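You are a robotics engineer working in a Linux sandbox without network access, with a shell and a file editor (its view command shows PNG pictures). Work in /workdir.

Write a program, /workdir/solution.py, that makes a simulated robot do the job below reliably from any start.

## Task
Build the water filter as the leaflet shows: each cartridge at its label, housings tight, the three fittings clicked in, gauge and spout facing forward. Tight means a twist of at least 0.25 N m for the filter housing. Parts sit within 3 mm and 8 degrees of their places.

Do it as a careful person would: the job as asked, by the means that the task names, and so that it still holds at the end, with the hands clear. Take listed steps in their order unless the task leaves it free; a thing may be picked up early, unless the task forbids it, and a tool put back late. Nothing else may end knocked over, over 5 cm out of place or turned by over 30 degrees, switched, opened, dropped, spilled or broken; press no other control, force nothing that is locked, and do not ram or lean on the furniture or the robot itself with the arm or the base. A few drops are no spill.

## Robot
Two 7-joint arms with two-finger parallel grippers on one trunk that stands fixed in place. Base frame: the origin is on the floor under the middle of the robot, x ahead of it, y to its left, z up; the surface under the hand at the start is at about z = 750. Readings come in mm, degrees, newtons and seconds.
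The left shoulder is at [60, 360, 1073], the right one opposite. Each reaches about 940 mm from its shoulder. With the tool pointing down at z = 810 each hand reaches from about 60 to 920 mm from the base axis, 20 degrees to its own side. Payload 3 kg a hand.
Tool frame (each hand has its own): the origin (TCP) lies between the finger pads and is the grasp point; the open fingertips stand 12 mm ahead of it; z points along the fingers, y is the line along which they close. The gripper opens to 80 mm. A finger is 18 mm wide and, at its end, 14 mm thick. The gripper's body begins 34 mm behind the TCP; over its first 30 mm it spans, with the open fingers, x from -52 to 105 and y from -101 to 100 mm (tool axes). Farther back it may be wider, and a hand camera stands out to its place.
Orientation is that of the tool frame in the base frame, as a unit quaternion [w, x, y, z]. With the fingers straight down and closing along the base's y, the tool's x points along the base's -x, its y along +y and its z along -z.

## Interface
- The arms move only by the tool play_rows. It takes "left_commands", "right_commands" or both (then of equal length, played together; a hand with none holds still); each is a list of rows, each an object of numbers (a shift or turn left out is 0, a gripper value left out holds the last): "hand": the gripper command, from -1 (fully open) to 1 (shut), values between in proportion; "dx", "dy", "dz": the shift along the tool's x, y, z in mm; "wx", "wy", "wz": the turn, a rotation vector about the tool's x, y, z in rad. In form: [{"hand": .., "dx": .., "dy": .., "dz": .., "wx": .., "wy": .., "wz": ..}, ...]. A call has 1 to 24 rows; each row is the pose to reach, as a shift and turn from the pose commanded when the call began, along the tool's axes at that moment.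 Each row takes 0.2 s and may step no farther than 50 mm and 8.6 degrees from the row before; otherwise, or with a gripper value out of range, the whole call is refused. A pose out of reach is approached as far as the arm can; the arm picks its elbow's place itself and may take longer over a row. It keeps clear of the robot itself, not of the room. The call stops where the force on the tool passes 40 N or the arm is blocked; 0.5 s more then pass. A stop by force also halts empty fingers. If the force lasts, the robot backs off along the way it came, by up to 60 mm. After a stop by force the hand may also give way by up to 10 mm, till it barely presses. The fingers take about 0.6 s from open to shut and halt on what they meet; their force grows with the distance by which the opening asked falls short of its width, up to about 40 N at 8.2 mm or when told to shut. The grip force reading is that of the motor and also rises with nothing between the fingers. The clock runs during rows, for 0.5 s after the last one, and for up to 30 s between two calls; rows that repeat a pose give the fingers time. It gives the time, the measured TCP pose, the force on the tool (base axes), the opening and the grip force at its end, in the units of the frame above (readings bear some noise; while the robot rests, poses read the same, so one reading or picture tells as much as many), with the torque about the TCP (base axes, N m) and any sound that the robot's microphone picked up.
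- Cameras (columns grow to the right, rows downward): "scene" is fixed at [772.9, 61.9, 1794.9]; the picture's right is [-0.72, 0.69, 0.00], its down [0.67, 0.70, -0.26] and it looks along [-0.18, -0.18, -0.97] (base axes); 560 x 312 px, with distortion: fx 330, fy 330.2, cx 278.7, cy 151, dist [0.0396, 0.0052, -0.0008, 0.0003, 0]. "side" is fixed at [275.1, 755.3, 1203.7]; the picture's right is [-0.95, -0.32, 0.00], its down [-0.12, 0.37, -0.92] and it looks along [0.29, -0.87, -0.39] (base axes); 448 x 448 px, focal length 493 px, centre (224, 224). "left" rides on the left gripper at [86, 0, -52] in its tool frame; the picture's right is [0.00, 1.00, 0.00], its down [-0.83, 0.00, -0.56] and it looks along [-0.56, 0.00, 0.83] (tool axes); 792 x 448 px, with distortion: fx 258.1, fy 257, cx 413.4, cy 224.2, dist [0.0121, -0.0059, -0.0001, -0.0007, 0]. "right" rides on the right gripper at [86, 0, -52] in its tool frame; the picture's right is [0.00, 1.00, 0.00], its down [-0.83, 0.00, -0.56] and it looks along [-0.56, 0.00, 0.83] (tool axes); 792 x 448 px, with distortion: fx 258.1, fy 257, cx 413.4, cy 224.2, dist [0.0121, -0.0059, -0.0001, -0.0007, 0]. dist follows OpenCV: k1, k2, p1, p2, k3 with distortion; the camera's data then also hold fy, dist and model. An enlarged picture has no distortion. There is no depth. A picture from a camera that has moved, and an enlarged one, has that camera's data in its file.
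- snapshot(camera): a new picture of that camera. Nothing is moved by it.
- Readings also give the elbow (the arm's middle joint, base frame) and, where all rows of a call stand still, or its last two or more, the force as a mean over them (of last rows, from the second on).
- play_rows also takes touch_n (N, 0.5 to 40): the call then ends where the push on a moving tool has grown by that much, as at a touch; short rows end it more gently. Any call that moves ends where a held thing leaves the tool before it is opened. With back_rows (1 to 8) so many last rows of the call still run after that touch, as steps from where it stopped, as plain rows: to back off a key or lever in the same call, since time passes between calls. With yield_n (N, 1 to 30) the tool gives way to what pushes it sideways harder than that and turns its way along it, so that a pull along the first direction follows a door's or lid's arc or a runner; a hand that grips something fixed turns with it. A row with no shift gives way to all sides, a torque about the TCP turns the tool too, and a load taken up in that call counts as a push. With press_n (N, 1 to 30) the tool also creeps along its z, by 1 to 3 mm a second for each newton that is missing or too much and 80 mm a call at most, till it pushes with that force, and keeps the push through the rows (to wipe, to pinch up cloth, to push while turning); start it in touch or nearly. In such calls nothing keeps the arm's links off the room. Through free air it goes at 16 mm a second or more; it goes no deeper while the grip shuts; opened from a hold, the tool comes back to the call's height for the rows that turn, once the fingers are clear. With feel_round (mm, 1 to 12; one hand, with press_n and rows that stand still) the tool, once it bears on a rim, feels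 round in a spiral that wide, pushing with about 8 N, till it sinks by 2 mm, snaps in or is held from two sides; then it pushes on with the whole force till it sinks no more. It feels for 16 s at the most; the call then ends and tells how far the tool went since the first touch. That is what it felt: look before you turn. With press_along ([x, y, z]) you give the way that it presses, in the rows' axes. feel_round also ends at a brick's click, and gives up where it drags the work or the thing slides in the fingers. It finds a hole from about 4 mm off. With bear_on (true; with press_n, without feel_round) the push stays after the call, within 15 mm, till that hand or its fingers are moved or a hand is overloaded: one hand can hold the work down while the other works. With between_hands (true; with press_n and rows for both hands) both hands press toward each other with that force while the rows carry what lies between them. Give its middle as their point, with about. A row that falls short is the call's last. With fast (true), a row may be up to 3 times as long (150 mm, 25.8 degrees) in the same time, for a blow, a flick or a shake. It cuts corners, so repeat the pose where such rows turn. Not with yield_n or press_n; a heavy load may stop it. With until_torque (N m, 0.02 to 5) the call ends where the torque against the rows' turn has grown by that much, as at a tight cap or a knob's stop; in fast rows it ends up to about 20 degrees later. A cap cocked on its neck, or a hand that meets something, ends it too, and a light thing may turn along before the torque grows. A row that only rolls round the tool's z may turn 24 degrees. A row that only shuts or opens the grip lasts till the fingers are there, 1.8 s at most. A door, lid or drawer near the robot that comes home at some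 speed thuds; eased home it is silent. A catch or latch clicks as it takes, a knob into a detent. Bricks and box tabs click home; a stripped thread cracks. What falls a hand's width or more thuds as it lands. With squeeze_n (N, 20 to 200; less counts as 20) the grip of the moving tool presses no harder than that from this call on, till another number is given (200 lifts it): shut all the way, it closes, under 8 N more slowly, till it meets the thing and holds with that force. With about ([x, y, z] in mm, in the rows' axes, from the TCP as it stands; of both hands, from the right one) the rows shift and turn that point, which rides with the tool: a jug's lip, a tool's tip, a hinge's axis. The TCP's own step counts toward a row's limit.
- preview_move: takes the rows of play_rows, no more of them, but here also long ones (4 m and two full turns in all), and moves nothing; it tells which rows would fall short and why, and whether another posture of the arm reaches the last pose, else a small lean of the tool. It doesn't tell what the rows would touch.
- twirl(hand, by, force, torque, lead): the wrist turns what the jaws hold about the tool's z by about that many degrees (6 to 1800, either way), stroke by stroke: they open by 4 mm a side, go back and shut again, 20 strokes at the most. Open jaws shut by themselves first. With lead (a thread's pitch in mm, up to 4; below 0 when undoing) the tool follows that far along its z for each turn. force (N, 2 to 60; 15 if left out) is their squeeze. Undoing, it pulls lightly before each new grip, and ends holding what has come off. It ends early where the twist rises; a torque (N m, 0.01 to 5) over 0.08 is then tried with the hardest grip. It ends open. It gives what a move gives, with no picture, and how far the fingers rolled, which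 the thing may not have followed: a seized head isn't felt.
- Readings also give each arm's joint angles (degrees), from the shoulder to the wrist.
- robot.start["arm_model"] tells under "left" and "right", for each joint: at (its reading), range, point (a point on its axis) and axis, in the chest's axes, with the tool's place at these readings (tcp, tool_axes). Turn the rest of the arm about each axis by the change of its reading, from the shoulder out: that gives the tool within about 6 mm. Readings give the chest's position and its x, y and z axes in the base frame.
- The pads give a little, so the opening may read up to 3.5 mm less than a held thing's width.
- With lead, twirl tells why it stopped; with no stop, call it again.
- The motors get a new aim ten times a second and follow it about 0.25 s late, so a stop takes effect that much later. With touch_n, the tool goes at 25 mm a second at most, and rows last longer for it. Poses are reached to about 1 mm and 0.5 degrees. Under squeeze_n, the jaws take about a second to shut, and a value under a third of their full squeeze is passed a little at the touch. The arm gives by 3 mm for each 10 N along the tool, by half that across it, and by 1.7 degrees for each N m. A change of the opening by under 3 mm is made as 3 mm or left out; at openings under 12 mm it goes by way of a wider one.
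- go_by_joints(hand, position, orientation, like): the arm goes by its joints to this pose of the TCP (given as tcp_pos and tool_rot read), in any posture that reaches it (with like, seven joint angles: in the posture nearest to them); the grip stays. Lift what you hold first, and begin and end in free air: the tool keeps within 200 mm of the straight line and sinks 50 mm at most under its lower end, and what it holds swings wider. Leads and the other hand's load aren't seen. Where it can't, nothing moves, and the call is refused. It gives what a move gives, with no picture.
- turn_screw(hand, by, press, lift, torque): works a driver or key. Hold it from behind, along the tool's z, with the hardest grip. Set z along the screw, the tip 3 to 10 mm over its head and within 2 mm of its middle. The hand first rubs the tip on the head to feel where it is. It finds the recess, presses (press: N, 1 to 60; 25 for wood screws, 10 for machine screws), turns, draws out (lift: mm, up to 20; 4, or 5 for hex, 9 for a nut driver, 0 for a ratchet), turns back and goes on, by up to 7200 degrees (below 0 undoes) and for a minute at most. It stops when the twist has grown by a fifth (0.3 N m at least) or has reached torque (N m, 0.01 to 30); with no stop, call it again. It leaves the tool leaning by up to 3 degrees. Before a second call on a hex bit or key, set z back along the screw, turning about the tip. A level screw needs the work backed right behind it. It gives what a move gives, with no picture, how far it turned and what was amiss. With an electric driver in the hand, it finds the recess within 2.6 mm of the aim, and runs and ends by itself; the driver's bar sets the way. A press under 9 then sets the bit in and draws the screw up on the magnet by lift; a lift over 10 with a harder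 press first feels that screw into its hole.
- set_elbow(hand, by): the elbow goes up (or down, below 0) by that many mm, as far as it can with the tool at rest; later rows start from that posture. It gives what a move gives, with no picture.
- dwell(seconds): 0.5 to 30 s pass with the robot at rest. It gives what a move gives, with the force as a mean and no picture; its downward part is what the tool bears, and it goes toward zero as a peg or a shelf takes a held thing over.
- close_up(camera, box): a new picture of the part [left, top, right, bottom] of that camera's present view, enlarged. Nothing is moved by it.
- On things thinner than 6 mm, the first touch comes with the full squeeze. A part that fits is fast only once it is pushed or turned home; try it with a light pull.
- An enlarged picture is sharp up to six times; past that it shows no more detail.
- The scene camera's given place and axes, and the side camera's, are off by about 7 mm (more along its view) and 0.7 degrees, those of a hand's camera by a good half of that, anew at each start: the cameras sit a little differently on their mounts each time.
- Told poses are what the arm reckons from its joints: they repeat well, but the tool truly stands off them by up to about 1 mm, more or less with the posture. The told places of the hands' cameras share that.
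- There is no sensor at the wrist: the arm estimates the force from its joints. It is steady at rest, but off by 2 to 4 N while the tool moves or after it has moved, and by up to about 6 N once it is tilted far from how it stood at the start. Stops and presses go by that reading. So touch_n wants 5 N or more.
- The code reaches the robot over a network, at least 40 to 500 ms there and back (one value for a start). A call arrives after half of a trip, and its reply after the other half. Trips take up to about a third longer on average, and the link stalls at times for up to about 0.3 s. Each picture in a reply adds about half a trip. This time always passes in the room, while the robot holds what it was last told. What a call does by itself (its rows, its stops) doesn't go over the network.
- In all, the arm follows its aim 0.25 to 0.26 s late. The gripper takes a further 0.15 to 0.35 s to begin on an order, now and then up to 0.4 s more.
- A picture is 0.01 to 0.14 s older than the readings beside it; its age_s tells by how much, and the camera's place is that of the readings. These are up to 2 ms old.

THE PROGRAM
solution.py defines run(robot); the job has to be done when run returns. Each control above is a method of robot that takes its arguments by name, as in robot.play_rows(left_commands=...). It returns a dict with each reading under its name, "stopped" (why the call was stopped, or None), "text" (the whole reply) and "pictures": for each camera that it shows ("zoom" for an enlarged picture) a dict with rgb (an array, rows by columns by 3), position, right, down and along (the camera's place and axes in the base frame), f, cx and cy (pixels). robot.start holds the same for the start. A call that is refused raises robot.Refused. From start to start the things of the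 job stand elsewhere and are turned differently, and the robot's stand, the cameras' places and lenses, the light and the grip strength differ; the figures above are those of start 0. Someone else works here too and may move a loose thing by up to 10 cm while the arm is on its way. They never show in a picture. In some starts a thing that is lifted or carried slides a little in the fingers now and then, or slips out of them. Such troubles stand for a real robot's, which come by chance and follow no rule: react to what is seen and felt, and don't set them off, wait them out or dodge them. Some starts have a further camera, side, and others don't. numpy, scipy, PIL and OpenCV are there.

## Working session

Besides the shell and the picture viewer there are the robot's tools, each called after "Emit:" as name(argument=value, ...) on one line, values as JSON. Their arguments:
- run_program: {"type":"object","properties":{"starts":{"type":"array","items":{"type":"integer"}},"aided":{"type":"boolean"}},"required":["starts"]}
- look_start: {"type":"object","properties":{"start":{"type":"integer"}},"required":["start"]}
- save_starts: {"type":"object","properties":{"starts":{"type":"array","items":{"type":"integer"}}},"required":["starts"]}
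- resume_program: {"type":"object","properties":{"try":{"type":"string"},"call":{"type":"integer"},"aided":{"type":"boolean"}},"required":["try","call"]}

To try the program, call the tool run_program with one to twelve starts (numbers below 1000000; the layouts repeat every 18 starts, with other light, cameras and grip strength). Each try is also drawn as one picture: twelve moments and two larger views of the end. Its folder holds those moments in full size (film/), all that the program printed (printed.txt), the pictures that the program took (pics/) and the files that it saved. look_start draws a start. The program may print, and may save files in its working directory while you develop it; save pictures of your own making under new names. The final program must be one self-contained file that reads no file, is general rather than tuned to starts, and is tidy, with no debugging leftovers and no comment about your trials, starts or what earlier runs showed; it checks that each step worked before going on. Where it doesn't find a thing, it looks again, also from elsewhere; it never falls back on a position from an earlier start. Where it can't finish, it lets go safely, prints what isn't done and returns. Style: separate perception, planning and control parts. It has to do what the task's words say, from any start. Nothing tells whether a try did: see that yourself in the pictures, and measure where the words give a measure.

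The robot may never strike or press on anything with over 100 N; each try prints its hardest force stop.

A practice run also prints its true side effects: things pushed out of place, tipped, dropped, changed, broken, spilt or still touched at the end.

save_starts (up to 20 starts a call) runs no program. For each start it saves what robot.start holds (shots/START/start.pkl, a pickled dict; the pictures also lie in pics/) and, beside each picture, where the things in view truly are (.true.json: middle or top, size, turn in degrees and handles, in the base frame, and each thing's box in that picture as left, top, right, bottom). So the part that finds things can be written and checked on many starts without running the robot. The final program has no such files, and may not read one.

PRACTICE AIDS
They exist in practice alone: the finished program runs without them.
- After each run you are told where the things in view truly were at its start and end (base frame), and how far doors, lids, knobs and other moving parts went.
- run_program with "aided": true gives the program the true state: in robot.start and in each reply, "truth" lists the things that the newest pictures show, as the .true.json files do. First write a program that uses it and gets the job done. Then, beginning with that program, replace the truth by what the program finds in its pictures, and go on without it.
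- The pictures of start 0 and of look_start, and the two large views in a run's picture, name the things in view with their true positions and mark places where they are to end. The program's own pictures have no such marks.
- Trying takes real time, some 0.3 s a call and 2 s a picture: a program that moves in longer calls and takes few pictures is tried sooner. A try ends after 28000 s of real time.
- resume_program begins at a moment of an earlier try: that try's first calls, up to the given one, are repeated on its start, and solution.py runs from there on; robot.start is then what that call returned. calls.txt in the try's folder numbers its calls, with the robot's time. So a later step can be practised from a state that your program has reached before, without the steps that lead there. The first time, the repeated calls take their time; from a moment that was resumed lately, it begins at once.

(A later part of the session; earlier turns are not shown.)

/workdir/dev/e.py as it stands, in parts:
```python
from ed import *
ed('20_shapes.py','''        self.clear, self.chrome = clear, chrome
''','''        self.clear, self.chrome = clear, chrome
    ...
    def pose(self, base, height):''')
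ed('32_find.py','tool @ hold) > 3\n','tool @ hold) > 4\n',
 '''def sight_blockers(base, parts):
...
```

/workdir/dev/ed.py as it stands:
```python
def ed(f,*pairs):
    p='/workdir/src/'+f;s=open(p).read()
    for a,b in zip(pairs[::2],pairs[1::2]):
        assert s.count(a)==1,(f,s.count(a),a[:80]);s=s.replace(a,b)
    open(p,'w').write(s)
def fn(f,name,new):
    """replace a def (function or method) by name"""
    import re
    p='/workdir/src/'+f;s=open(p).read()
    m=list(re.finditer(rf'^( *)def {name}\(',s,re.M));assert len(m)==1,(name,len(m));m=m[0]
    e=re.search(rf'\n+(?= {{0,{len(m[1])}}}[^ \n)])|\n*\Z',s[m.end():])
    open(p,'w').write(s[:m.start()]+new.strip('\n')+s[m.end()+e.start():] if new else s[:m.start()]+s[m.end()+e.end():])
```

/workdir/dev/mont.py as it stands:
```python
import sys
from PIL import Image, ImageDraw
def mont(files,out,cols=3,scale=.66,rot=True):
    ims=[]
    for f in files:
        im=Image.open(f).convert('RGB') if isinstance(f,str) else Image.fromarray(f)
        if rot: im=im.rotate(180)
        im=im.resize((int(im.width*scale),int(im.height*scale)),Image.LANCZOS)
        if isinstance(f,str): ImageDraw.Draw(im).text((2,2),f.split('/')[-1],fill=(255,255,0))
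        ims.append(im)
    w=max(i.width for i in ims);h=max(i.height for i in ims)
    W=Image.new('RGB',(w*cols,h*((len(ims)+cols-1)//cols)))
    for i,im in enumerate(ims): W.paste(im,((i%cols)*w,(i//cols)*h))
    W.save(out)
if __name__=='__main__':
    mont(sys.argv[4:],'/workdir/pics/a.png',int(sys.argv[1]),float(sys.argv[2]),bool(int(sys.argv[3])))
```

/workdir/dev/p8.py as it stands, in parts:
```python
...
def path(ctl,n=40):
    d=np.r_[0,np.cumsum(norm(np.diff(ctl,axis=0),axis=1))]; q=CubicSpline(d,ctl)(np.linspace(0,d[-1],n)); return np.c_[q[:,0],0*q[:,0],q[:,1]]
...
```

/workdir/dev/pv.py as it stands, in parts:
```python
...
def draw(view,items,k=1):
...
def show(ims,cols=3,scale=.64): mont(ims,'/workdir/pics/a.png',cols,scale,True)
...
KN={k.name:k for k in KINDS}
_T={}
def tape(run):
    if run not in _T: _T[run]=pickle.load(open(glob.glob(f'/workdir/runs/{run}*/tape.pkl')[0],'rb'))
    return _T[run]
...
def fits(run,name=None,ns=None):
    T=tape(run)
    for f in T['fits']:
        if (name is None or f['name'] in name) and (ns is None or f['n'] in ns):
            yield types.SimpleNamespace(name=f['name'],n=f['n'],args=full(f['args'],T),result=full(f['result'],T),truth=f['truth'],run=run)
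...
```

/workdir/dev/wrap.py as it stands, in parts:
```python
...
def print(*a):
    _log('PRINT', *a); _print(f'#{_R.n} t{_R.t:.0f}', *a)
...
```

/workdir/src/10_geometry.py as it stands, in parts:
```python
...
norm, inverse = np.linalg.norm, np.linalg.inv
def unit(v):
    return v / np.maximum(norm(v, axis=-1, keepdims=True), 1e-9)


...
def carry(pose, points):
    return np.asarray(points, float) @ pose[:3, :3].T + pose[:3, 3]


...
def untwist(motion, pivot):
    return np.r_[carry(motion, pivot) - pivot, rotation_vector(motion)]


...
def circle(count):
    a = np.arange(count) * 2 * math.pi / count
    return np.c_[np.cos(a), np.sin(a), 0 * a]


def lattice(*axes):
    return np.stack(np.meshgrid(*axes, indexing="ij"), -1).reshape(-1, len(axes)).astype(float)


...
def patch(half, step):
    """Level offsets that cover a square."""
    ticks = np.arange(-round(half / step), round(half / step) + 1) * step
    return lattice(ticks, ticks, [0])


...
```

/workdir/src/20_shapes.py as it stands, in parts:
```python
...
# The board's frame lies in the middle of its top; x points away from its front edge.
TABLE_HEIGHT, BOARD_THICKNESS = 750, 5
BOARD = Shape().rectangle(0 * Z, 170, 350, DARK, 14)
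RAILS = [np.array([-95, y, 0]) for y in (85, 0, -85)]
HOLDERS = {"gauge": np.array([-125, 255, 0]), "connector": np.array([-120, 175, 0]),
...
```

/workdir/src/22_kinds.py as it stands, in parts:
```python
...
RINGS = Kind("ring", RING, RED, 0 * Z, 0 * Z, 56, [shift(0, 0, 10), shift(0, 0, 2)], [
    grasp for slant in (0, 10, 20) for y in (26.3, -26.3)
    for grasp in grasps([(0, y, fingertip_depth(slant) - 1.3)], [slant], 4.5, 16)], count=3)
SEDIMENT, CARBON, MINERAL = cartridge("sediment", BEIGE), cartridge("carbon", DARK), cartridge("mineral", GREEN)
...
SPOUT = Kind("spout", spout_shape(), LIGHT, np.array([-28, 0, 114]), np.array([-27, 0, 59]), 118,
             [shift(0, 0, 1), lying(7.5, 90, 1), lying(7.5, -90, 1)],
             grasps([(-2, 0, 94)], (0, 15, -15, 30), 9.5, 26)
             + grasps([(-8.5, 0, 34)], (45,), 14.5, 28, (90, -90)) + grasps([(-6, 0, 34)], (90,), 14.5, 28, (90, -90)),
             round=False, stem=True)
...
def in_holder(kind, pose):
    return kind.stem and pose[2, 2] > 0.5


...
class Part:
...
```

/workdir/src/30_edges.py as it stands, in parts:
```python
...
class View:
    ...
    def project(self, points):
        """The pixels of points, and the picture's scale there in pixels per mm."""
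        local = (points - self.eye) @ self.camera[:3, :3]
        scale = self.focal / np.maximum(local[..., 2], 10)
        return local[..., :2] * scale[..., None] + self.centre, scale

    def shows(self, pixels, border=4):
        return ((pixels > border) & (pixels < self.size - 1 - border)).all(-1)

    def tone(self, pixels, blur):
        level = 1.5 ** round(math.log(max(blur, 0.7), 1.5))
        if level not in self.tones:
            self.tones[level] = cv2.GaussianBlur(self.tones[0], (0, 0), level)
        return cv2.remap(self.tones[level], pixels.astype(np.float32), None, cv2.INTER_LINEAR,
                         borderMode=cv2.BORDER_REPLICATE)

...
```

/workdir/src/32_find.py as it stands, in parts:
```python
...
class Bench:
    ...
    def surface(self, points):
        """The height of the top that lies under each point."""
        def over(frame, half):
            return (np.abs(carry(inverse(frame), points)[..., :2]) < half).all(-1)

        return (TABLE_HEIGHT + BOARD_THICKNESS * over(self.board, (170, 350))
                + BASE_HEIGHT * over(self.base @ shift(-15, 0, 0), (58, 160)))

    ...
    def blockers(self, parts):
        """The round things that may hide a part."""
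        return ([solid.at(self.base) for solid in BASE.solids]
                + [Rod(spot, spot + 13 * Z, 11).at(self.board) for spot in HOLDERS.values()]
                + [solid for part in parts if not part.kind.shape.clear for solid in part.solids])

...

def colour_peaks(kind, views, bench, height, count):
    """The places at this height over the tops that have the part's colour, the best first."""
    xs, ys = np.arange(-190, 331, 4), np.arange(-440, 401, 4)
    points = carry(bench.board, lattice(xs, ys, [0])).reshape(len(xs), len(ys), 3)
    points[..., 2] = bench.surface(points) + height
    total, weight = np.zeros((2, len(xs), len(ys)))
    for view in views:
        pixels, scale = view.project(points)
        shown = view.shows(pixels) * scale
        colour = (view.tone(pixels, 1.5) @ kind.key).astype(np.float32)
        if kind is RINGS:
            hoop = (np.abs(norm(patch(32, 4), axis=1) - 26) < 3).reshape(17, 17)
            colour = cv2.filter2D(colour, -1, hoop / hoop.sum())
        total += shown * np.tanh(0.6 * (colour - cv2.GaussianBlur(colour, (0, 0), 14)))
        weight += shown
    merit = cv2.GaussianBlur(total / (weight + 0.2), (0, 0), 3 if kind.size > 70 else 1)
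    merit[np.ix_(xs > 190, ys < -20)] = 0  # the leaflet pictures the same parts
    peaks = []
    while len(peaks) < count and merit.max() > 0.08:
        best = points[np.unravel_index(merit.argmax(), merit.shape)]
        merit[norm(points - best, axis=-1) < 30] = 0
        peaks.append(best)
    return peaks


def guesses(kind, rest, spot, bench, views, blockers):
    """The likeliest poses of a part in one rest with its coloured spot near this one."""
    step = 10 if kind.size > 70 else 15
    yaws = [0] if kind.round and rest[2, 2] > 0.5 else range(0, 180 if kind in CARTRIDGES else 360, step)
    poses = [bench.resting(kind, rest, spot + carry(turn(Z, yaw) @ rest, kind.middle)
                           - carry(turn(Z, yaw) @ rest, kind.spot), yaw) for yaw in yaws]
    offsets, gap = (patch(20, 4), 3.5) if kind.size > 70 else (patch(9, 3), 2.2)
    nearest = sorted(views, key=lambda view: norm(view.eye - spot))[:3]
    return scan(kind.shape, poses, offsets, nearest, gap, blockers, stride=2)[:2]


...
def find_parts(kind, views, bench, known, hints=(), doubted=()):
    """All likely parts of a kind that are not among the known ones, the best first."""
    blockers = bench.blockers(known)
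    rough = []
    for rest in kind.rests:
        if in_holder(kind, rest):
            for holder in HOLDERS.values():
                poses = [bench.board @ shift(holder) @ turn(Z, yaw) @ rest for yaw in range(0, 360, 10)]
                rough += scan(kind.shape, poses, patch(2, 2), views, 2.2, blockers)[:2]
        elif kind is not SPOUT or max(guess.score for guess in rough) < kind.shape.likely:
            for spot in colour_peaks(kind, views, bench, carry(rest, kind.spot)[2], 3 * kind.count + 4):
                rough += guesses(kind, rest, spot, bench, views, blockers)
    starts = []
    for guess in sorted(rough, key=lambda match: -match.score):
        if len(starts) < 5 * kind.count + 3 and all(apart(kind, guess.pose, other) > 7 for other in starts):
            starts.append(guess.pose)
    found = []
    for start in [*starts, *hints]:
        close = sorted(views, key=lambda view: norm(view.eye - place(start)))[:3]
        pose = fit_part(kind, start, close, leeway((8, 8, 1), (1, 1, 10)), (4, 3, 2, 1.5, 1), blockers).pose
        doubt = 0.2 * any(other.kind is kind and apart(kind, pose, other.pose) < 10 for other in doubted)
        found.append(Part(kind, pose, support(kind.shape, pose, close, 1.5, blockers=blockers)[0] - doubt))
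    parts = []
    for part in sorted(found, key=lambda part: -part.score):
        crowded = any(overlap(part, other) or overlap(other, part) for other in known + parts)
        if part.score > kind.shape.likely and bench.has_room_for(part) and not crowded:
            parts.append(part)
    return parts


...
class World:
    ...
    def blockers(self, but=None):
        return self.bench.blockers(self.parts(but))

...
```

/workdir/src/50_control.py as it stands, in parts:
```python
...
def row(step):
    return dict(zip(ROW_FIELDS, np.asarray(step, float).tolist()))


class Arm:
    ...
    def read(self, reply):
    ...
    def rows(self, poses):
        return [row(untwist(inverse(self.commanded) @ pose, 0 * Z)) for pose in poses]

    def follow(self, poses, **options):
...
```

```bash
cd /workdir/dev; cat > sv.py <<'E'
"""sv.py BATCH... : redo each recorded survey and compare with the truth"""
from pv import *
from multiprocessing import Pool
def one(a):
    run,n=a;T=tape(run);fs=list(fits(run,['find_parts'],[n]));views,bench=fs[0].args[1:3]
    tr={}
    for v in views_ids(T,n):
        for t in T['tape'][v][2].get('truth') or []:
            if 'centre' in t: tr[t['name']]=t
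    known=list(fs[0].args[3]);out=[];t0=time.process_time()
    for f in fs:
        k=f.args[0];want=k.count-sum(p.kind is k for p in fs[0].args[3])
        ps=find_parts(k,views,bench,known,f.args[4] if HINT else (),f.args[5])[:want]
        tt=[np.array(t['centre']) for nm,t in tr.items() if {'cap':'end cap'}.get(k.name,k.name) in nm and 'holder' not in nm and 'label' not in nm]
        tt=[c for c in tt if all(norm(p.middle-c)>22 for p in fs[0].args[3] if p.kind is k)]
        known+=ps
        for p in ps:
            d=min([norm(p.middle-c) for c in tt]+[999])
            if d>(12 if k is SPOUT else 6): out.append(f'FALSE {k.name} {np.round(p.middle).tolist()} s{p.score:.2f} d{d:.0f}')
        for c in tt:
            if all(norm(p.middle-c)>12 for p in ps): out.append(f'MISS {k.name} {c.tolist()}')
    _T.clear()
    return f'{run} #{n} cpu{time.process_time()-t0:.0f} '+'; '.join(out), bool(out)
def views_ids(T,n):
    f=next(f for f in T['fits'] if f['n']==n and f['name']=='find_parts');return [v[1] for v in f['args'][1]]
from pv import _T
HINT='hint' in sys.argv
if __name__=='__main__':
    jobs=[]
    for b in sys.argv[1:]:
        for d in sorted(glob.glob(f'/workdir/runs/{b}*')):
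            run=os.path.basename(d);jobs+=[(run,n) for n in sorted({f['n'] for f in tape(run)['fits'] if f['name']=='find_parts'})];_T.clear()
    with Pool(2) as p:
        r=p.map(one,jobs,1)
    for s,bad in r:
        if bad: print(s)
    print(len(r),'surveys',sum(b for _,b in r),'with errors')
E
python - <<'E'
from ed import *
ed('20_shapes.py','''TABLE_HEIGHT, BOARD_THICKNESS = 750, 5
''','''TABLE_HEIGHT, BOARD_THICKNESS = 750, 5
TABLE_FRONT, TABLE_LEFT = -190, 380
''')
fn('32_find.py','colour_peaks','''
def colour_peaks(kind, views, bench, height, count):
    """The places at this height over the tops that have the part's colour, the best first."""
    xs, ys = np.arange(TABLE_FRONT, 331, 4), np.arange(-560, TABLE_LEFT, 4)
    points = carry(bench.board, lattice(xs, ys, [0])).reshape(len(xs), len(ys), 3)
    points[..., 2] = bench.surface(points) + height
    total, weight = np.zeros((2, len(xs), len(ys)))
    for view in views:
        pixels, scale = view.project(points)
        sight = points - view.eye
        behind = carry(inverse(bench.board), view.eye + sight * (TABLE_HEIGHT - view.eye[2]) / sight[..., 2:])
        shown = 1.0 * (view.shows(pixels) & (behind[..., 0] > TABLE_FRONT) & (behind[..., 1] < TABLE_LEFT))
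        colour = view.tone(pixels, 1.5) @ kind.key
        if kind is RINGS:
            hoop = (np.abs(norm(patch(32, 4), axis=1) - 26) < 3).reshape(17, 17)
            colour = cv2.filter2D(colour, -1, hoop / hoop.sum())
        usual = cv2.GaussianBlur(colour * shown, (0, 0), 14) / (cv2.GaussianBlur(shown, (0, 0), 14) + 1e-6)
        total += shown * scale * np.tanh(0.6 * (colour - usual))
        weight += shown * scale
    merit = cv2.GaussianBlur(total / (weight + 0.2), (0, 0), 3 if kind.size > 70 else 1)
    merit[np.ix_(xs > 190, ys < -20)] = 0  # the leaflet pictures the same parts
    peaks = []
    while len(peaks) < count and merit.max() > 0.08:
        best = points[np.unravel_index(merit.argmax(), merit.shape)]
        merit[norm(points - best, axis=-1) < 30] = 0
        peaks.append(best)
    return peaks
''')
ed('50_control.py','''        return [row(untwist(inverse(self.commanded) @ pose, 0 * Z)) for pose in poses]
''','''        steps = [untwist(inverse(self.commanded) @ pose, 0 * Z) for pose in poses]
        for before, step in itertools.pairwise(steps):  # a turn may go on past half a circle
            step[3:] = min(step[3:], step[3:] - 2 * math.pi * unit(step[3:]), key=lambda way: norm(way - before[3:]))
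        return [row(step) for step in steps]
''')
E
time python sv.py 022 023
```

```text
Still running in the background as job /tmp/bash_jobs.1000/cc38f7b7d3a0 (pid 6368).
```

```bash
cat /tmp/bash_jobs.1000/cc38f7b7d3a0/std* | cut -c1-330
```

```text
real	10m57.095s
user	21m7.981s
sys	0m10.360s
022_start36 #34 cpu25 FALSE ring [495.0, 52.0, 766.0] s0.68 d172; FALSE ring [496.0, -33.0, 765.0] s0.66 d87; FALSE cap [544.0, 267.0, 763.0] s0.78 d87; FALSE cap [624.0, 262.0, 762.0] s0.78 d114; FALSE housing [716.0, -259.0, 780.0] s0.55 d161; FALSE housing [713.0, -374.0, 779.0] s0.54 d152
022_start36 #448 cpu17 FALSE housing [715.0, -258.0, 782.0] s0.31 d999
022_start36 #466 cpu18 FALSE housing [715.0, -259.0, 780.0] s0.36 d999
022_start36 #478 cpu18 FALSE housing [716.0, -258.0, 779.0] s0.37 d999
022_start36 #490 cpu17 FALSE housing [741.0, -228.0, 781.0] s0.31 d999
022_start37 #34 cpu23 FALSE ring [495.0, -87.0, 766.0] s0.76 d83; FALSE ring [495.0, -2.0, 766.0] s0.74 d168; FALSE cap [640.0, 205.0, 762.0] s0.85 d121; FALSE cap [530.0, 199.0, 762.0] s0.85 d71; FALSE housing [698.0, -300.0, 804.0] s0.50 d89; FALSE housing [699.0, -385.0, 803.0] s0.44 d90
022_start38 #34 cpu22 FALSE ring [596.0, -34.0, 766.0] s0.78 d86; FALSE ring [596.0, 51.0, 766.0] s0.77 d171; FALSE cap [726.0, 261.0, 761.0] s0.88 d114; FALSE cap [646.0, 266.0, 761.0] s0.87 d86; FALSE housing [800.0, -251.0, 802.0] s0.66 d134; FALSE housing [796.0, -358.0, 780.0] s0.57 d125
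022_start38 #190 cpu17 FALSE cap [646.0, 266.0, 762.0] s0.88 d103; FALSE cap [726.0, 261.0, 762.0] s0.88 d65; FALSE housing [802.0, -250.0, 801.0] s0.70 d136; FALSE housing [796.0, -356.0, 781.0] s0.56 d124
022_start38 #436 cpu17 FALSE housing [801.0, -357.0, 779.0] s0.67 d999
022_start38 #462 cpu17 FALSE housing [797.0, -357.0, 780.0] s0.62 d999
022_start38 #491 cpu17 FALSE housing [798.0, -357.0, 781.0] s0.59 d999
022_start39 #34 cpu23 FALSE ring [494.0, 151.0, 766.0] s0.74 d171; FALSE ring [494.0, 65.0, 766.0] s0.74 d85; FALSE cap [559.0, 354.0, 762.0] s0.85 d135; FALSE cap [631.0, 371.0, 762.0] s0.82 d174; FALSE housing [731.0, -232.0, 779.0] s0.65 d153; FALSE housing [700.0, -150.0, 801.0] s0.63 d124
022_start39 #259 cpu16 FALSE housing [699.0, -149.0, 803.0] s0.59 d124; FALSE housing [730.0, -231.0, 781.0] s0.56 d152
022_start39 #372 cpu17 FALSE housing [732.0, -233.0, 779.0] s0.78 d143
022_start39 #402 cpu18 FALSE housing [731.0, -231.0, 781.0] s0.73 d140
022_start39 #431 cpu17 FALSE housing [731.0, -232.0, 781.0] s0.58 d140
022_start40 #34 cpu24 FALSE ring [645.0, 101.0, 765.0] s0.71 d171; FALSE ring [645.0, 15.0, 766.0] s0.69 d85; FALSE cap [774.0, 312.0, 762.0] s0.84 d114; FALSE cap [694.0, 316.0, 763.0] s0.82 d86; FALSE housing [852.0, -201.0, 803.0] s0.54 d91; FALSE housing [857.0, -272.0, 780.0] s0.47 d95; MISS sediment [922.0, 216.0, 791.0]
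022_start40 #335 cpu17 FALSE housing [858.0, -272.0, 779.0] s0.70 d999; FALSE housing [854.0, -202.0, 799.0] s0.63 d999
022_start40 #363 cpu15 FALSE housing [857.0, -273.0, 780.0] s0.72 d999; FALSE housing [852.0, -203.0, 801.0] s0.64 d999
022_start40 #486 cpu16 FALSE housing [857.0, -273.0, 780.0] s0.79 d999
022_start40 #519 cpu17 FALSE housing [857.0, -270.0, 779.0] s0.79 d999
022_start41 #34 cpu23 FALSE ring [595.0, 50.0, 766.0] s0.74 d170; FALSE ring [596.0, -35.0, 765.0] s0.74 d85; FALSE cap [725.0, 260.0, 762.0] s0.84 d171; FALSE cap [645.0, 265.0, 763.0] s0.82 d136; FALSE housing [819.0, -259.0, 780.0] s0.72 d130; FALSE housing [802.0, -336.0, 801.0] s0.65 d103
022_start42 #34 cpu23 FALSE ring [645.0, 63.0, 768.0] s0.74 d83; FALSE ring [646.0, 148.0, 766.0] s0.73 d168; FALSE cap [695.0, 363.0, 762.0] s0.85 d83; FALSE cap [791.0, 352.0, 762.0] s0.84 d120; FALSE housing [850.0, -150.0, 802.0] s0.61 d90; FALSE housing [850.0, -236.0, 802.0] s0.50 d91; MISS sediment [886.0, 238.0, 793.0]
022_start42 #66 cpu23 FALSE ring [646.0, 63.0, 767.0] s0.75 d83; FALSE cap [695.0, 363.0, 761.0] s0.85 d83; FALSE cap [792.0, 352.0, 761.0] s0.75 d121; FALSE housing [850.0, -150.0, 803.0] s0.56 d91; FALSE housing [849.0, -236.0, 803.0] s0.55 d90; MISS sediment [886.0, 238.0, 793.0]
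022_start42 #127 cpu22 FALSE ring [733.0, 129.0, 766.0] s0.31 d999; FALSE cap [791.0, 352.0, 762.0] s0.87 d120; FALSE cap [695.0, 364.0, 762.0] s0.86 d84; FALSE housing [850.0, -150.0, 802.0] s0.69 d90; FALSE housing [851.0, -236.0, 801.0] s0.44 d92; MISS sediment [886.0, 238.0, 793.0]
022_start42 #153 cpu23 FALSE cap [695.0, 363.0, 762.0] s0.85 d83; FALSE cap [791.0, 352.0, 762.0] s0.84 d120; FALSE housing [849.0, -150.0, 803.0] s0.64 d90; FALSE housing [850.0, -237.0, 802.0] s0.50 d92; MISS sediment [886.0, 238.0, 793.0]
022_start42 #165 cpu24 FALSE cap [695.0, 363.0, 762.0] s0.85 d83; FALSE cap [792.0, 352.0, 761.0] s0.75 d120; FALSE housing [851.0, -150.0, 803.0] s0.55 d91; FALSE housing [850.0, -236.0, 803.0] s0.54 d91; MISS sediment [886.0, 238.0, 793.0]
022_start43 #34 cpu24 FALSE ring [495.0, 101.0, 766.0] s0.70 d171; FALSE ring [495.0, 16.0, 766.0] s0.67 d86; FALSE cap [544.0, 316.0, 763.0] s0.81 d73; FALSE cap [640.0, 284.0, 762.0] s0.69 d113; FALSE housing [701.0, -200.0, 803.0] s0.66 d125; FALSE housing [702.0, -285.0, 801.0] s0.62 d105
022_start43 #249 cpu16 FALSE housing [649.0, -198.0, 803.0] s0.62 d89; FALSE housing [701.0, -284.0, 802.0] s0.61 d104
022_start44 #34 cpu23 FALSE ring [595.0, 150.0, 766.0] s0.71 d170; FALSE ring [596.0, 65.0, 765.0] s0.68 d85; FALSE cap [645.0, 365.0, 762.0] s0.83 d85; FALSE cap [744.0, 362.0, 762.0] s0.70 d129; FALSE housing [801.0, -150.0, 803.0] s0.65 d136; FALSE housing [801.0, -236.0, 803.0] s0.64 d128; MISS sediment [874.0, 263.0, 791.0]
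022_start45 #34 cpu23 FALSE ring [545.0, 16.0, 766.0] s0.77 d86; FALSE ring [544.0, 101.0, 766.0] s0.74 d171; FALSE cap [565.0, 220.0, 762.0] s0.85 d79; FALSE cap [594.0, 316.0, 762.0] s0.84 d156; FALSE housing [751.0, -199.0, 802.0] s0.64 d92; FALSE housing [751.0, -285.0, 801.0] s0.57 d92
022_start45 #368 cpu17 FALSE housing [752.0, -284.0, 801.0] s0.72 d999
022_start47 #34 cpu23 FALSE ring [494.0, 15.0, 766.0] s0.78 d85; FALSE ring [494.0, 100.0, 766.0] s0.73 d170; FALSE cap [546.0, 299.0, 762.0] s0.82 d69; FALSE cap [624.0, 311.0, 761.0] s0.82 d113; FALSE housing [729.0, -319.0, 781.0] s0.79 d175; FALSE housing [700.0, -200.0, 802.0] s0.65 d162
022_start48 #34 cpu23 FALSE ring [595.0, 66.0, 766.0] s0.78 d86; FALSE ring [596.0, 151.0, 766.0] s0.76 d171; FALSE cap [732.0, 371.0, 762.0] s0.86 d126; FALSE cap [645.0, 366.0, 762.0] s0.86 d86; FALSE housing [801.0, -150.0, 801.0] s0.67 d113; FALSE housing [801.0, -236.0, 801.0] s0.56 d96; MISS sediment [905.0, 286.0, 788.0]
022_start48 #165 cpu18 FALSE cap [732.0, 371.0, 761.0] s0.89 d126; FALSE cap [645.0, 366.0, 761.0] s0.88 d86; FALSE housing [802.0, -149.0, 801.0] s0.68 d114; FALSE housing [802.0, -235.0, 801.0] s0.57 d98; MISS sediment [905.0, 286.0, 788.0]
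022_start48 #320 cpu17 FALSE housing [804.0, -238.0, 801.0] s0.47 d100
022_start48 #645 cpu2 FALSE spout [564.0, 215.0, 815.0] s0.36 d417; MISS spout [627.0, -194.0, 767.0]
023_start46 #34 cpu23 FALSE ring [595.0, 48.0, 766.0] s0.75 d168; FALSE ring [595.0, -36.0, 767.0] s0.74 d84; FALSE cap [640.0, 244.0, 762.0] s0.86 d121; FALSE cap [760.0, 262.0, 762.0] s0.67 d238; FALSE housing [799.0, -250.0, 803.0] s0.65 d106; FALSE housing [799.0, -336.0, 802.0] s0.63 d92
023_start46 #156 cpu20 FALSE cap [760.0, 262.0, 762.0] s0.86 d238; FALSE cap [640.0, 245.0, 761.0] s0.85 d121; FALSE housing [799.0, -336.0, 804.0] s0.65 d93; FALSE housing [799.0, -251.0, 803.0] s0.65 d105; MISS sediment [882.0, 113.0, 790.0]
023_start46 #675 cpu7 MISS gauge [357.0, 103.0, 8.0]
023_start46 #687 cpu7 FALSE gauge [566.0, 220.0, 786.0] s0.31 d814; MISS gauge [357.0, 103.0, 8.0]
023_start46 #708 cpu7 MISS gauge [357.0, 103.0, 8.0]
023_start49 #34 cpu22 FALSE ring [493.0, 149.0, 766.0] s0.73 d169; FALSE ring [493.0, 64.0, 766.0] s0.70 d84; FALSE cap [543.0, 364.0, 762.0] s0.85 d70; FALSE cap [602.0, 361.0, 762.0] s0.84 d99; FALSE housing [700.0, -149.0, 803.0] s0.54 d91; FALSE housing [714.0, -217.0, 784.0] s0.37 d99; MISS sediment [770.0, 275.0, 792.0]
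023_start49 #165 cpu18 FALSE cap [543.0, 365.0, 761.0] s0.84 d70; FALSE cap [602.0, 361.0, 762.0] s0.83 d99; FALSE housing [699.0, -150.0, 803.0] s0.54 d89; FALSE housing [713.0, -218.0, 784.0] s0.41 d98; MISS sediment [770.0, 275.0, 792.0]
023_start49 #328 cpu17 FALSE housing [721.0, -318.0, 774.0] s0.70 d204
023_start50 #34 cpu23 FALSE ring [495.0, 16.0, 766.0] s0.72 d86; FALSE ring [495.0, 101.0, 766.0] s0.71 d171; FALSE cap [544.0, 316.0, 762.0] s0.80 d86; FALSE cap [625.0, 312.0, 761.0] s0.78 d115; FALSE housing [736.0, -281.0, 779.0] s0.55 d124; FALSE housing [702.0, -199.0, 802.0] s0.50 d93; MISS sediment [877.0, 142.0, 788.0]
023_start50 #168 cpu19 FALSE cap [544.0, 316.0, 761.0] s0.79 d86; FALSE cap [625.0, 311.0, 761.0] s0.77 d114; FALSE housing [701.0, -199.0, 802.0] s0.52 d92; FALSE housing [733.0, -280.0, 781.0] s0.52 d122; MISS sediment [877.0, 142.0, 788.0]
023_start50 #215 cpu17 FALSE cap [625.0, 232.0, 762.0] s0.84 d80; FALSE cap [544.0, 316.0, 763.0] s0.82 d86; FALSE housing [702.0, -200.0, 801.0] s0.55 d92; FALSE housing [734.0, -281.0, 780.0] s0.51 d123
023_start51 #34 cpu23 FALSE ring [494.0, -34.0, 766.0] s0.76 d86; FALSE ring [495.0, 51.0, 766.0] s0.74 d171; FALSE cap [544.0, 266.0, 762.0] s0.88 d105; FALSE cap [624.0, 261.0, 762.0] s0.85 d167; FALSE housing [730.0, -264.0, 780.0] s0.61 d116; FALSE housing [700.0, -366.0, 782.0] s0.57 d111
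023_start51 #179 cpu19 FALSE cap [544.0, 266.0, 761.0] s0.88 d105; FALSE cap [624.0, 261.0, 760.0] s0.85 d167; FALSE housing [700.0, -366.0, 782.0] s0.54 d110; FALSE housing [724.0, -265.0, 782.0] s0.53 d109
023_start52 #34 cpu23 FALSE ring [496.0, 200.0, 766.0] s0.74 d170; FALSE ring [496.0, 115.0, 766.0] s0.74 d85; FALSE cap [648.0, 421.0, 761.0] s0.86 d170; FALSE cap [530.0, 407.0, 761.0] s0.85 d108; FALSE housing [730.0, -220.0, 780.0] s0.72 d137; FALSE housing [700.0, -100.0, 804.0] s0.59 d90
023_start53 #34 cpu23 FALSE ring [495.0, 149.0, 766.0] s0.71 d169; FALSE ring [495.0, 64.0, 766.0] s0.71 d84; FALSE cap [544.0, 364.0, 762.0] s0.84 d84; FALSE cap [624.0, 342.0, 762.0] s0.81 d101; FALSE housing [699.0, -149.0, 803.0] s0.58 d90; FALSE housing [700.0, -235.0, 802.0] s0.51 d91
023_start53 #156 cpu21 FALSE cap [544.0, 364.0, 762.0] s0.84 d84; FALSE cap [625.0, 342.0, 762.0] s0.73 d101; FALSE housing [700.0, -234.0, 803.0] s0.57 d90; FALSE housing [700.0, -150.0, 803.0] s0.54 d90; MISS sediment [854.0, 179.0, 788.0]
023_start53 #202 cpu18 FALSE cap [544.0, 364.0, 762.0] s0.85 d84; FALSE cap [624.0, 342.0, 762.0] s0.83 d101; FALSE housing [700.0, -150.0, 802.0] s0.60 d91; FALSE housing [700.0, -235.0, 801.0] s0.44 d91; MISS sediment [747.0, 145.0, 793.0]
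023_start53 #214 cpu19 FALSE cap [544.0, 364.0, 762.0] s0.84 d84; FALSE cap [625.0, 342.0, 762.0] s0.82 d101; FALSE housing [699.0, -149.0, 803.0] s0.58 d90; FALSE housing [700.0, -235.0, 801.0] s0.52 d91; MISS sediment [747.0, 145.0, 793.0]
023_start53 #226 cpu20 FALSE cap [544.0, 364.0, 761.0] s0.83 d84; FALSE cap [624.0, 342.0, 762.0] s0.82 d101; FALSE housing [699.0, -234.0, 803.0] s0.57 d90; FALSE housing [699.0, -150.0, 803.0] s0.55 d90; MISS sediment [747.0, 145.0, 793.0]
80 surveys 56 with errors
```

```bash
cd /workdir/dev; python - <<'E'
s=open('sv.py').read()
s=s.replace("if 'centre' in t: tr[t['name']]=t","if 'centre' in t: tr[t['name']+str(np.round(np.array(t['centre'])/9))]=t")
s=s.replace("k=f.args[0];want","k=f.args[0]\n        if ONLY and k.name not in ONLY: known+=[p for p in f.result[:k.count-sum(p.kind is k for p in fs[0].args[3])]];continue\n        want")
s=s.replace("HINT='hint' in sys.argv","HINT='hint' in sys.argv;ONLY=[a for a in sys.argv if a in KN]")
open('sv.py','w').write(s)
E
cat > a.py <<'E'
from pv import *
import inspect
src=open('/workdir/src/32_find.py').read();a=src.index('def colour_peaks');b=src.index('def guesses')
exec(src[a:b].replace('    peaks = []\n','    global M;M=merit.copy();peaks = []\n'))
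ims=[]
for run,n in (('023_start49',34),('023_start50',34),('023_start53',202),('022_start42',34),('022_start44',34),('022_start48',34)):
    f=[f for f in fits(run,['find_parts'],[n]) if f.args[0] is SEDIMENT][0]
    kind,views,bench,known,hints,doubted=f.args
    c=np.array([x for e in tape(run)['tape'][:n] if isinstance(e[2],dict) for x in (e[2].get('truth') or []) if 'sediment' in x['name']][-1]['centre'])
    pk=colour_peaks(kind,views,bench,45,7)
    im=cv2.applyColorMap(np.clip(M*400+80,0,255).astype(np.uint8),cv2.COLORMAP_JET)[...,::-1]
    im=cv2.resize(im,None,fx=3,fy=3,interpolation=0).copy()
    def px(p): q=carry(inverse(bench.board),p);return int((q[1]+560)/4*3),int((q[0]+190)/4*3)
    for p in pk: cv2.circle(im,px(p),6,(0,0,0),2)
    cv2.circle(im,px(c),14,(255,255,255),2)
    ims.append(im[::-1,::-1].copy())
show(ims,3,.65)
E
python a.py
```

```text
(no output)
```

View /workdir/pics/a.png

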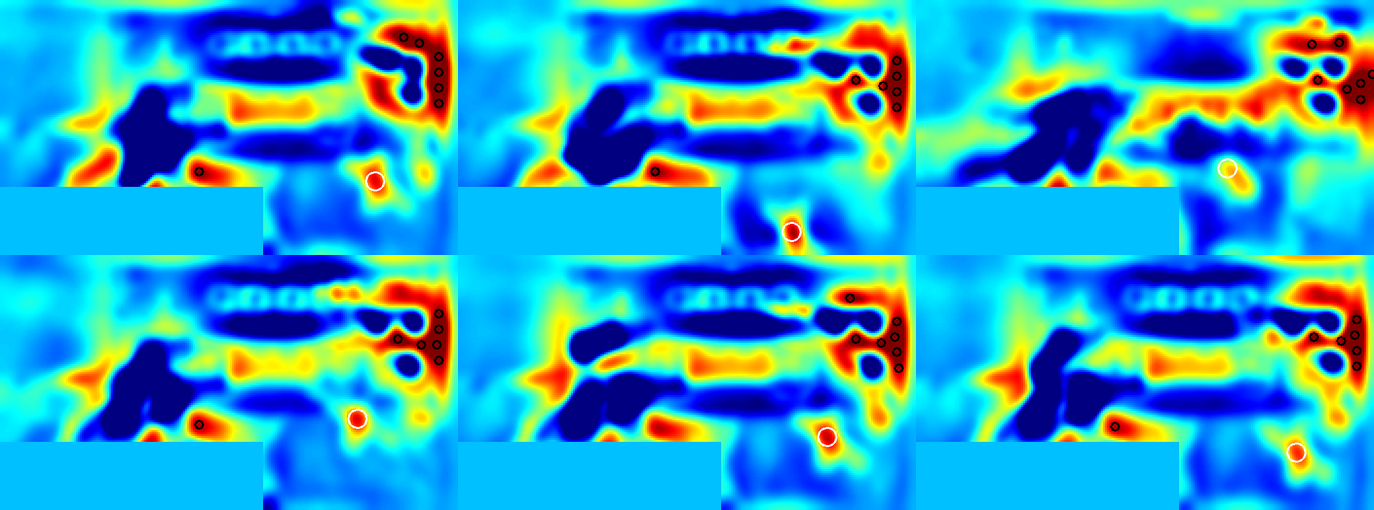

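```bash
cd /workdir/dev; python - <<'E'
from ed import *
fn('32_find.py','colour_peaks','''
def colour_merit(kind, views, bench, points):
    """How much each of a level grid of points outdoes its surroundings in the part's colour."""
    total, weight = np.zeros((2, *points.shape[:2]))
    for view in views:
        pixels, scale = view.project(points)
        sight = points - view.eye
        behind = carry(inverse(bench.board), view.eye + sight * (TABLE_HEIGHT - view.eye[2]) / sight[..., 2:])
        shown = view.shows(pixels) & (behind[..., 0] > TABLE_FRONT) & (behind[..., 1] < TABLE_LEFT)
        colour = view.tone(pixels, 1.5) @ kind.key
        colour = np.where(shown, colour - np.median(colour), 0)
        colour -= cv2.medianBlur(np.clip(128 + 16 * colour, 0, 255).astype(np.uint8), 35) / 16 - 8
        if kind is RINGS:
            hoop = (np.abs(norm(patch(32, 4), axis=1) - 26) < 3).reshape(17, 17)
            colour = cv2.filter2D(colour, -1, hoop / hoop.sum())
        total += shown * scale * np.tanh(0.6 * colour)
        weight += shown * scale
    return cv2.GaussianBlur(total / (weight + 0.2), (0, 0), 3 if kind.size > 70 else 1)


def colour_peaks(kind, views, bench, heights):
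    """The places at these heights over the tops that have the part's colour, the best first."""
    xs, ys = np.arange(TABLE_FRONT, 331, 4), np.arange(-560, TABLE_LEFT, 4)
    ground = carry(bench.board, lattice(xs, ys, [0])).reshape(len(xs), len(ys), 3)
    ground[..., 2] = bench.surface(ground)
    points = np.array([ground + height * Z for height in heights])
    merit = np.array([colour_merit(kind, views, bench, layer) for layer in points])
    merit[:, np.outer(xs > 190, ys < -20)] = 0  # the leaflet pictures the same parts
    peaks = (merit > 0.08) & (merit == cv2.dilate(merit.max(0), np.ones((9, 9))))
    return points[peaks][np.argsort(-merit[peaks])]
''')
ed('32_find.py',"colour_peaks(kind, views, bench, carry(rest, kind.spot)[2], 3 * kind.count + 4):","colour_peaks(kind, views, bench, [carry(rest, kind.spot)[2]])[:3 * kind.count + 4]:")
E
cat > a.py <<'E'
from pv import *
from pv import _T
import collections
rank=collections.defaultdict(list)
for d in sorted(glob.glob('/workdir/runs/02[23]*')):
    run=os.path.basename(d);T=tape(run)
    for n in sorted({f['n'] for f in T['fits'] if f['name']=='find_parts'})[:3]:
        f0=next(f for f in T['fits'] if f['n']==n and f['name']=='find_parts')
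        tr={t['name']+str(np.round(np.array(t['centre'])/9)):t for v in f0['args'][1] for t in T['tape'][v[1]][2].get('truth') or [] if 'centre' in t}
        fs=list(fits(run,['find_parts'],[n]))
        for f in fs:
            k,views,bench=f.args[:3]
            pk=[colour_peaks(k,views,bench,[carry(r,k.spot)[2]]) for r in k.rests if not in_holder(k,r)]
            for nm,t in tr.items():
                c=np.array(t['centre'])
                if {'cap':'end cap'}.get(k.name,k.name) in nm and 'holder' not in nm and all(norm(p.middle-c)>22 for p in fs[0].args[3] if p.kind is k) and c[2]>700 and not (k.stem and c[2]>775):
                    r=min([i for P in pk for i,p in enumerate(P) if norm((p-c)[:2])<(45 if k is SPOUT else 26)]+[99]);rank[k.name].append(r)
                    if r>=3*k.count+2: print(run,n,k.name,c,r)
    _T.clear()
for k,v in rank.items(): print(k,sorted(collections.Counter(v).items()))
E
time python a.py
```

```text
022_start36 466 housing [ 713. -259.  783.] 99
022_start37 34 housing [ 700. -385.  802.] 99
022_start37 34 housing [ 620. -342.  802.] 99
022_start38 34 housing [ 795. -356.  783.] 99
022_start39 34 housing [ 730. -232.  783.] 99
022_start39 34 housing [ 584. -190.  783.] 99
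022_start39 259 housing [ 730. -232.  783.] 99
022_start39 259 housing [ 584. -190.  783.] 99
022_start39 372 housing [ 591. -238.  802.] 99
022_start40 34 housing [ 854. -271.  783.] 99
022_start40 335 housing [ 850. -202.  802.] 99
022_start40 363 housing [ 854. -271.  783.] 99
022_start41 34 housing [ 800. -335.  802.] 99
022_start41 34 housing [ 702. -316.  783.] 99
022_start42 34 housing [ 850. -235.  802.] 99
022_start42 127 housing [ 850. -235.  802.] 99
022_start43 34 housing [ 700. -285.  802.] 99
022_start43 249 housing [ 700. -285.  802.] 99
022_start43 249 gauge [429. 289. 763.] 99
022_start45 34 housing [ 750. -285.  802.] 99
022_start45 368 gauge [480. 266. 763.] 99
022_start48 34 housing [ 800. -235.  802.] 99
022_start48 320 housing [ 709. -213.  783.] 99
023_start46 34 housing [ 800. -335.  802.] 99
023_start49 34 housing [ 715. -218.  783.] 99
023_start49 165 housing [ 715. -218.  783.] 99
023_start50 34 housing [ 731. -281.  783.] 99
023_start50 168 housing [ 700. -200.  802.] 99
023_start50 168 housing [ 731. -281.  783.] 99
023_start50 215 housing [ 700. -200.  802.] 99
023_start51 34 housing [ 723. -266.  783.] 99
023_start51 34 housing [ 699. -366.  783.] 99
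023_start53 34 housing [ 700. -235.  802.] 99
023_start53 156 housing [ 700. -235.  802.] 99
023_start53 202 housing [ 700. -235.  802.] 99
ring [(0, 29), (1, 20), (2, 9)]
cap [(0, 29), (1, 29), (2, 29)]
connector [(0, 51)]
mineral [(0, 20)]
housing [(0, 9), (1, 7), (2, 3), (3, 12), (4, 14), (5, 14), (6, 10), (7, 6), (8, 1), (99, 33)]
gauge [(0, 4), (1, 22), (99, 2)]
carbon [(0, 18), (1, 3), (4, 1)]
sediment [(0, 22), (1, 3), (2, 1), (4, 1)]
real	0m49.158s
user	0m44.993s
sys	0m3.416s
```

```bash
cd /workdir/dev; python - <<'E'
from ed import *
ed('32_find.py','''    peaks = (merit > 0.08) & (merit == cv2.dilate(merit.max(0), np.ones((9, 9))))
    return points[peaks][np.argsort(-merit[peaks])]
''','''    peaks = []
    while len(peaks) < 3 * kind.count + 4 and merit.max() > 0.08:
        peaks.append(points[np.unravel_index(merit.argmax(), merit.shape)])
        merit[:, norm((ground - peaks[-1])[..., :2], axis=-1) < 30] = 0
    return peaks
''',"[carry(rest, kind.spot)[2]])[:3 * kind.count + 4]:","[carry(rest, kind.spot)[2]]):","np.uint8), 35)","np.uint8), 55)",
'''        shown = view.shows(pixels) & (behind[..., 0] > TABLE_FRONT) & (behind[..., 1] < TABLE_LEFT)
        colour = view.tone(pixels, 1.5) @ kind.key
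        colour = np.where(shown, colour - np.median(colour), 0)
''','''        shown = view.shows(pixels) & (behind[..., 0] > TABLE_FRONT) & (behind[..., 1] < TABLE_LEFT)
        if not shown.any():
            continue
        colour = view.tone(pixels, 1.5) @ kind.key
        colour = np.where(shown, colour - np.median(colour[shown]), 0)
''')
E
time python a.py; grep -A3 'find_parts(gauge' ../runs/022_start43/log.txt ../runs/022_start45/log.txt | grep 'gauge\[' | cut -c1-150
```

```text
022_start42 66 sediment [886. 238. 793.] 99
022_start42 127 sediment [886. 238. 793.] 99
022_start43 249 gauge [429. 289. 763.] 99
022_start45 368 gauge [480. 266. 763.] 99
023_start50 168 sediment [877. 142. 788.] 99
023_start50 215 housing [ 700. -200.  802.] 99
023_start51 34 carbon [630. 180. 793.] 99
023_start53 156 sediment [854. 179. 788.] 5
023_start53 202 sediment [747. 145. 793.] 99
ring [(0, 29), (1, 19), (2, 10)]
cap [(0, 29), (1, 29), (2, 27), (3, 2)]
connector [(0, 51)]
mineral [(0, 20)]
housing [(0, 24), (1, 22), (2, 20), (3, 18), (4, 8), (5, 4), (6, 1), (7, 4), (8, 4), (9, 1), (10, 2), (99, 1)]
gauge [(0, 2), (1, 24), (99, 2)]
carbon [(0, 12), (1, 4), (2, 2), (3, 3), (99, 1)]
sediment [(0, 19), (2, 1), (3, 1), (4, 1), (5, 1), (99, 4)]
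../runs/022_start43/log.txt-          gauge[428.6, 290.1, 765.2] z[0.24, -0.97, 0.02] yaw82 s0.55 cpu5
../runs/022_start43/log.txt-          gauge[429.0, 290.4, 764.0] z[0.26, -0.96, 0.03] yaw121 s0.54 cpu4
../runs/022_start45/log.txt-          gauge[479.0, 266.2, 765.0] z[0.46, -0.89, 0.03] yaw121 s0.54 cpu5
../runs/022_start45/log.txt-          gauge[479.5, 266.8, 764.6] z[0.47, -0.88, 0.03] yaw151 s0.56 cpu4
real	0m58.373s
user	0m54.286s
sys	0m3.088s
```

```bash
cd /workdir/dev; python - <<'E'
from ed import *
ed('32_find.py','''    peaks = []
    while len(peaks) < 3 * kind.count + 4 and merit.max() > 0.08:
''','''    merit[merit < cv2.dilate(merit.max(0), np.ones((9, 9)))] /= 2  # a flank counts less than a summit
    peaks = []
    while len(peaks) < 4 * kind.count + 4 and merit.max() > 0.05:
''',"np.uint8), 55)","np.uint8), 41)")
E
sed -i 's/45 if k is SPOUT else 26/45 if k is SPOUT else 33 if k is GAUGE else 26/' a.py; time python a.py
```

```text
022_start36 34 housing [ 713. -259.  783.] 11
022_start37 34 housing [ 700. -385.  802.] 14
022_start37 34 housing [ 620. -342.  802.] 99
022_start39 34 housing [ 700. -150.  802.] 12
022_start39 34 housing [ 584. -190.  783.] 11
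022_start42 127 housing [ 850. -235.  802.] 11
022_start45 34 housing [ 750. -285.  802.] 11
023_start49 34 housing [ 715. -218.  783.] 14
023_start49 165 housing [ 715. -218.  783.] 15
023_start50 34 housing [ 700. -200.  802.] 11
023_start50 215 housing [ 700. -200.  802.] 99
023_start51 34 carbon [630. 180. 793.] 5
ring [(0, 30), (1, 20), (2, 8)]
cap [(0, 29), (1, 29), (2, 29)]
connector [(0, 51)]
mineral [(0, 20)]
housing [(0, 14), (1, 13), (2, 9), (3, 13), (4, 8), (5, 13), (6, 8), (7, 6), (8, 3), (9, 3), (10, 8), (11, 5), (12, 1), (14, 2), (15, 1), (99, 2)]
gauge [(0, 3), (1, 25)]
carbon [(0, 13), (1, 6), (2, 2), (5, 1)]
sediment [(0, 20), (1, 4), (2, 1), (4, 2)]
real	0m57.979s
user	0m53.962s
sys	0m3.027s
```

```bash
cd /workdir/dev; python - <<'E'
from ed import *
ed('32_find.py','''    merit[merit < cv2.dilate(merit.max(0), np.ones((9, 9)))] /= 2  # a flank counts less than a summit
''','''    if kind.count == 1:  # a single part makes a summit, while several may make a ridge
        merit[merit < cv2.dilate(merit.max(0), np.ones((9, 9)))] /= 2
''',"4 * kind.count + 4 and","3 * kind.count + 4 and")
E
cat > a.py <<'E'
from pv import *
f=list(fits('022_start48',['find_parts'],[645]))[0]
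kind,views,bench,known,hints,doubted=f.args
c=np.array([627,-194,767.]);b=bench.blockers(known)
print([ (t['name'],t['centre'],t.get('yaw')) for t in f.truth if 'spout' in t['name']])
best=[]
for rest in kind.rests[1:]:
    for p in colour_peaks(kind,views,bench,[7.5]):
        g=guesses(kind,rest,p,bench,views,b)[0];best.append(g);print(np.round(p),round(g.score,2),np.round(Part(kind,g.pose).middle))
g=max(best,key=lambda g:g.score)
show([draw(v,[(kind.shape,g.pose)],1)[:, :] for v in views[3:]],2,.9)
E
python a.py
```

```text
[('spout', [627.0, -194.0, 767.0], 100.0)]
[716.  24. 788.] 0.6 [695. -43. 787.]
[708. -48. 788.] 0.51 [744.   7. 787.]
[716. 116. 788.] 0.6 [695.  41. 787.]
[708. 172. 788.] 0.6 [783. 151. 787.]
[891. 424. 758.] 0.43 [846. 423. 756.]
[508.  20. 758.] 0.54 [440. -18. 756.]
[500.  88. 758.] 0.53 [550.  85. 761.]
[716.  24. 788.] 0.58 [727.  59. 787.]
[708. -48. 788.] 0.59 [727. -13. 787.]
[716. 116. 788.] 0.55 [695. 151. 787.]
[708. 172. 788.] 0.61 [782. 147. 787.]
[891. 424. 758.] 0.4 [906. 483. 756.]
[508.  20. 758.] 0.55 [441.  -1. 756.]
[500.  88. 758.] 0.46 [574. 106. 761.]
```

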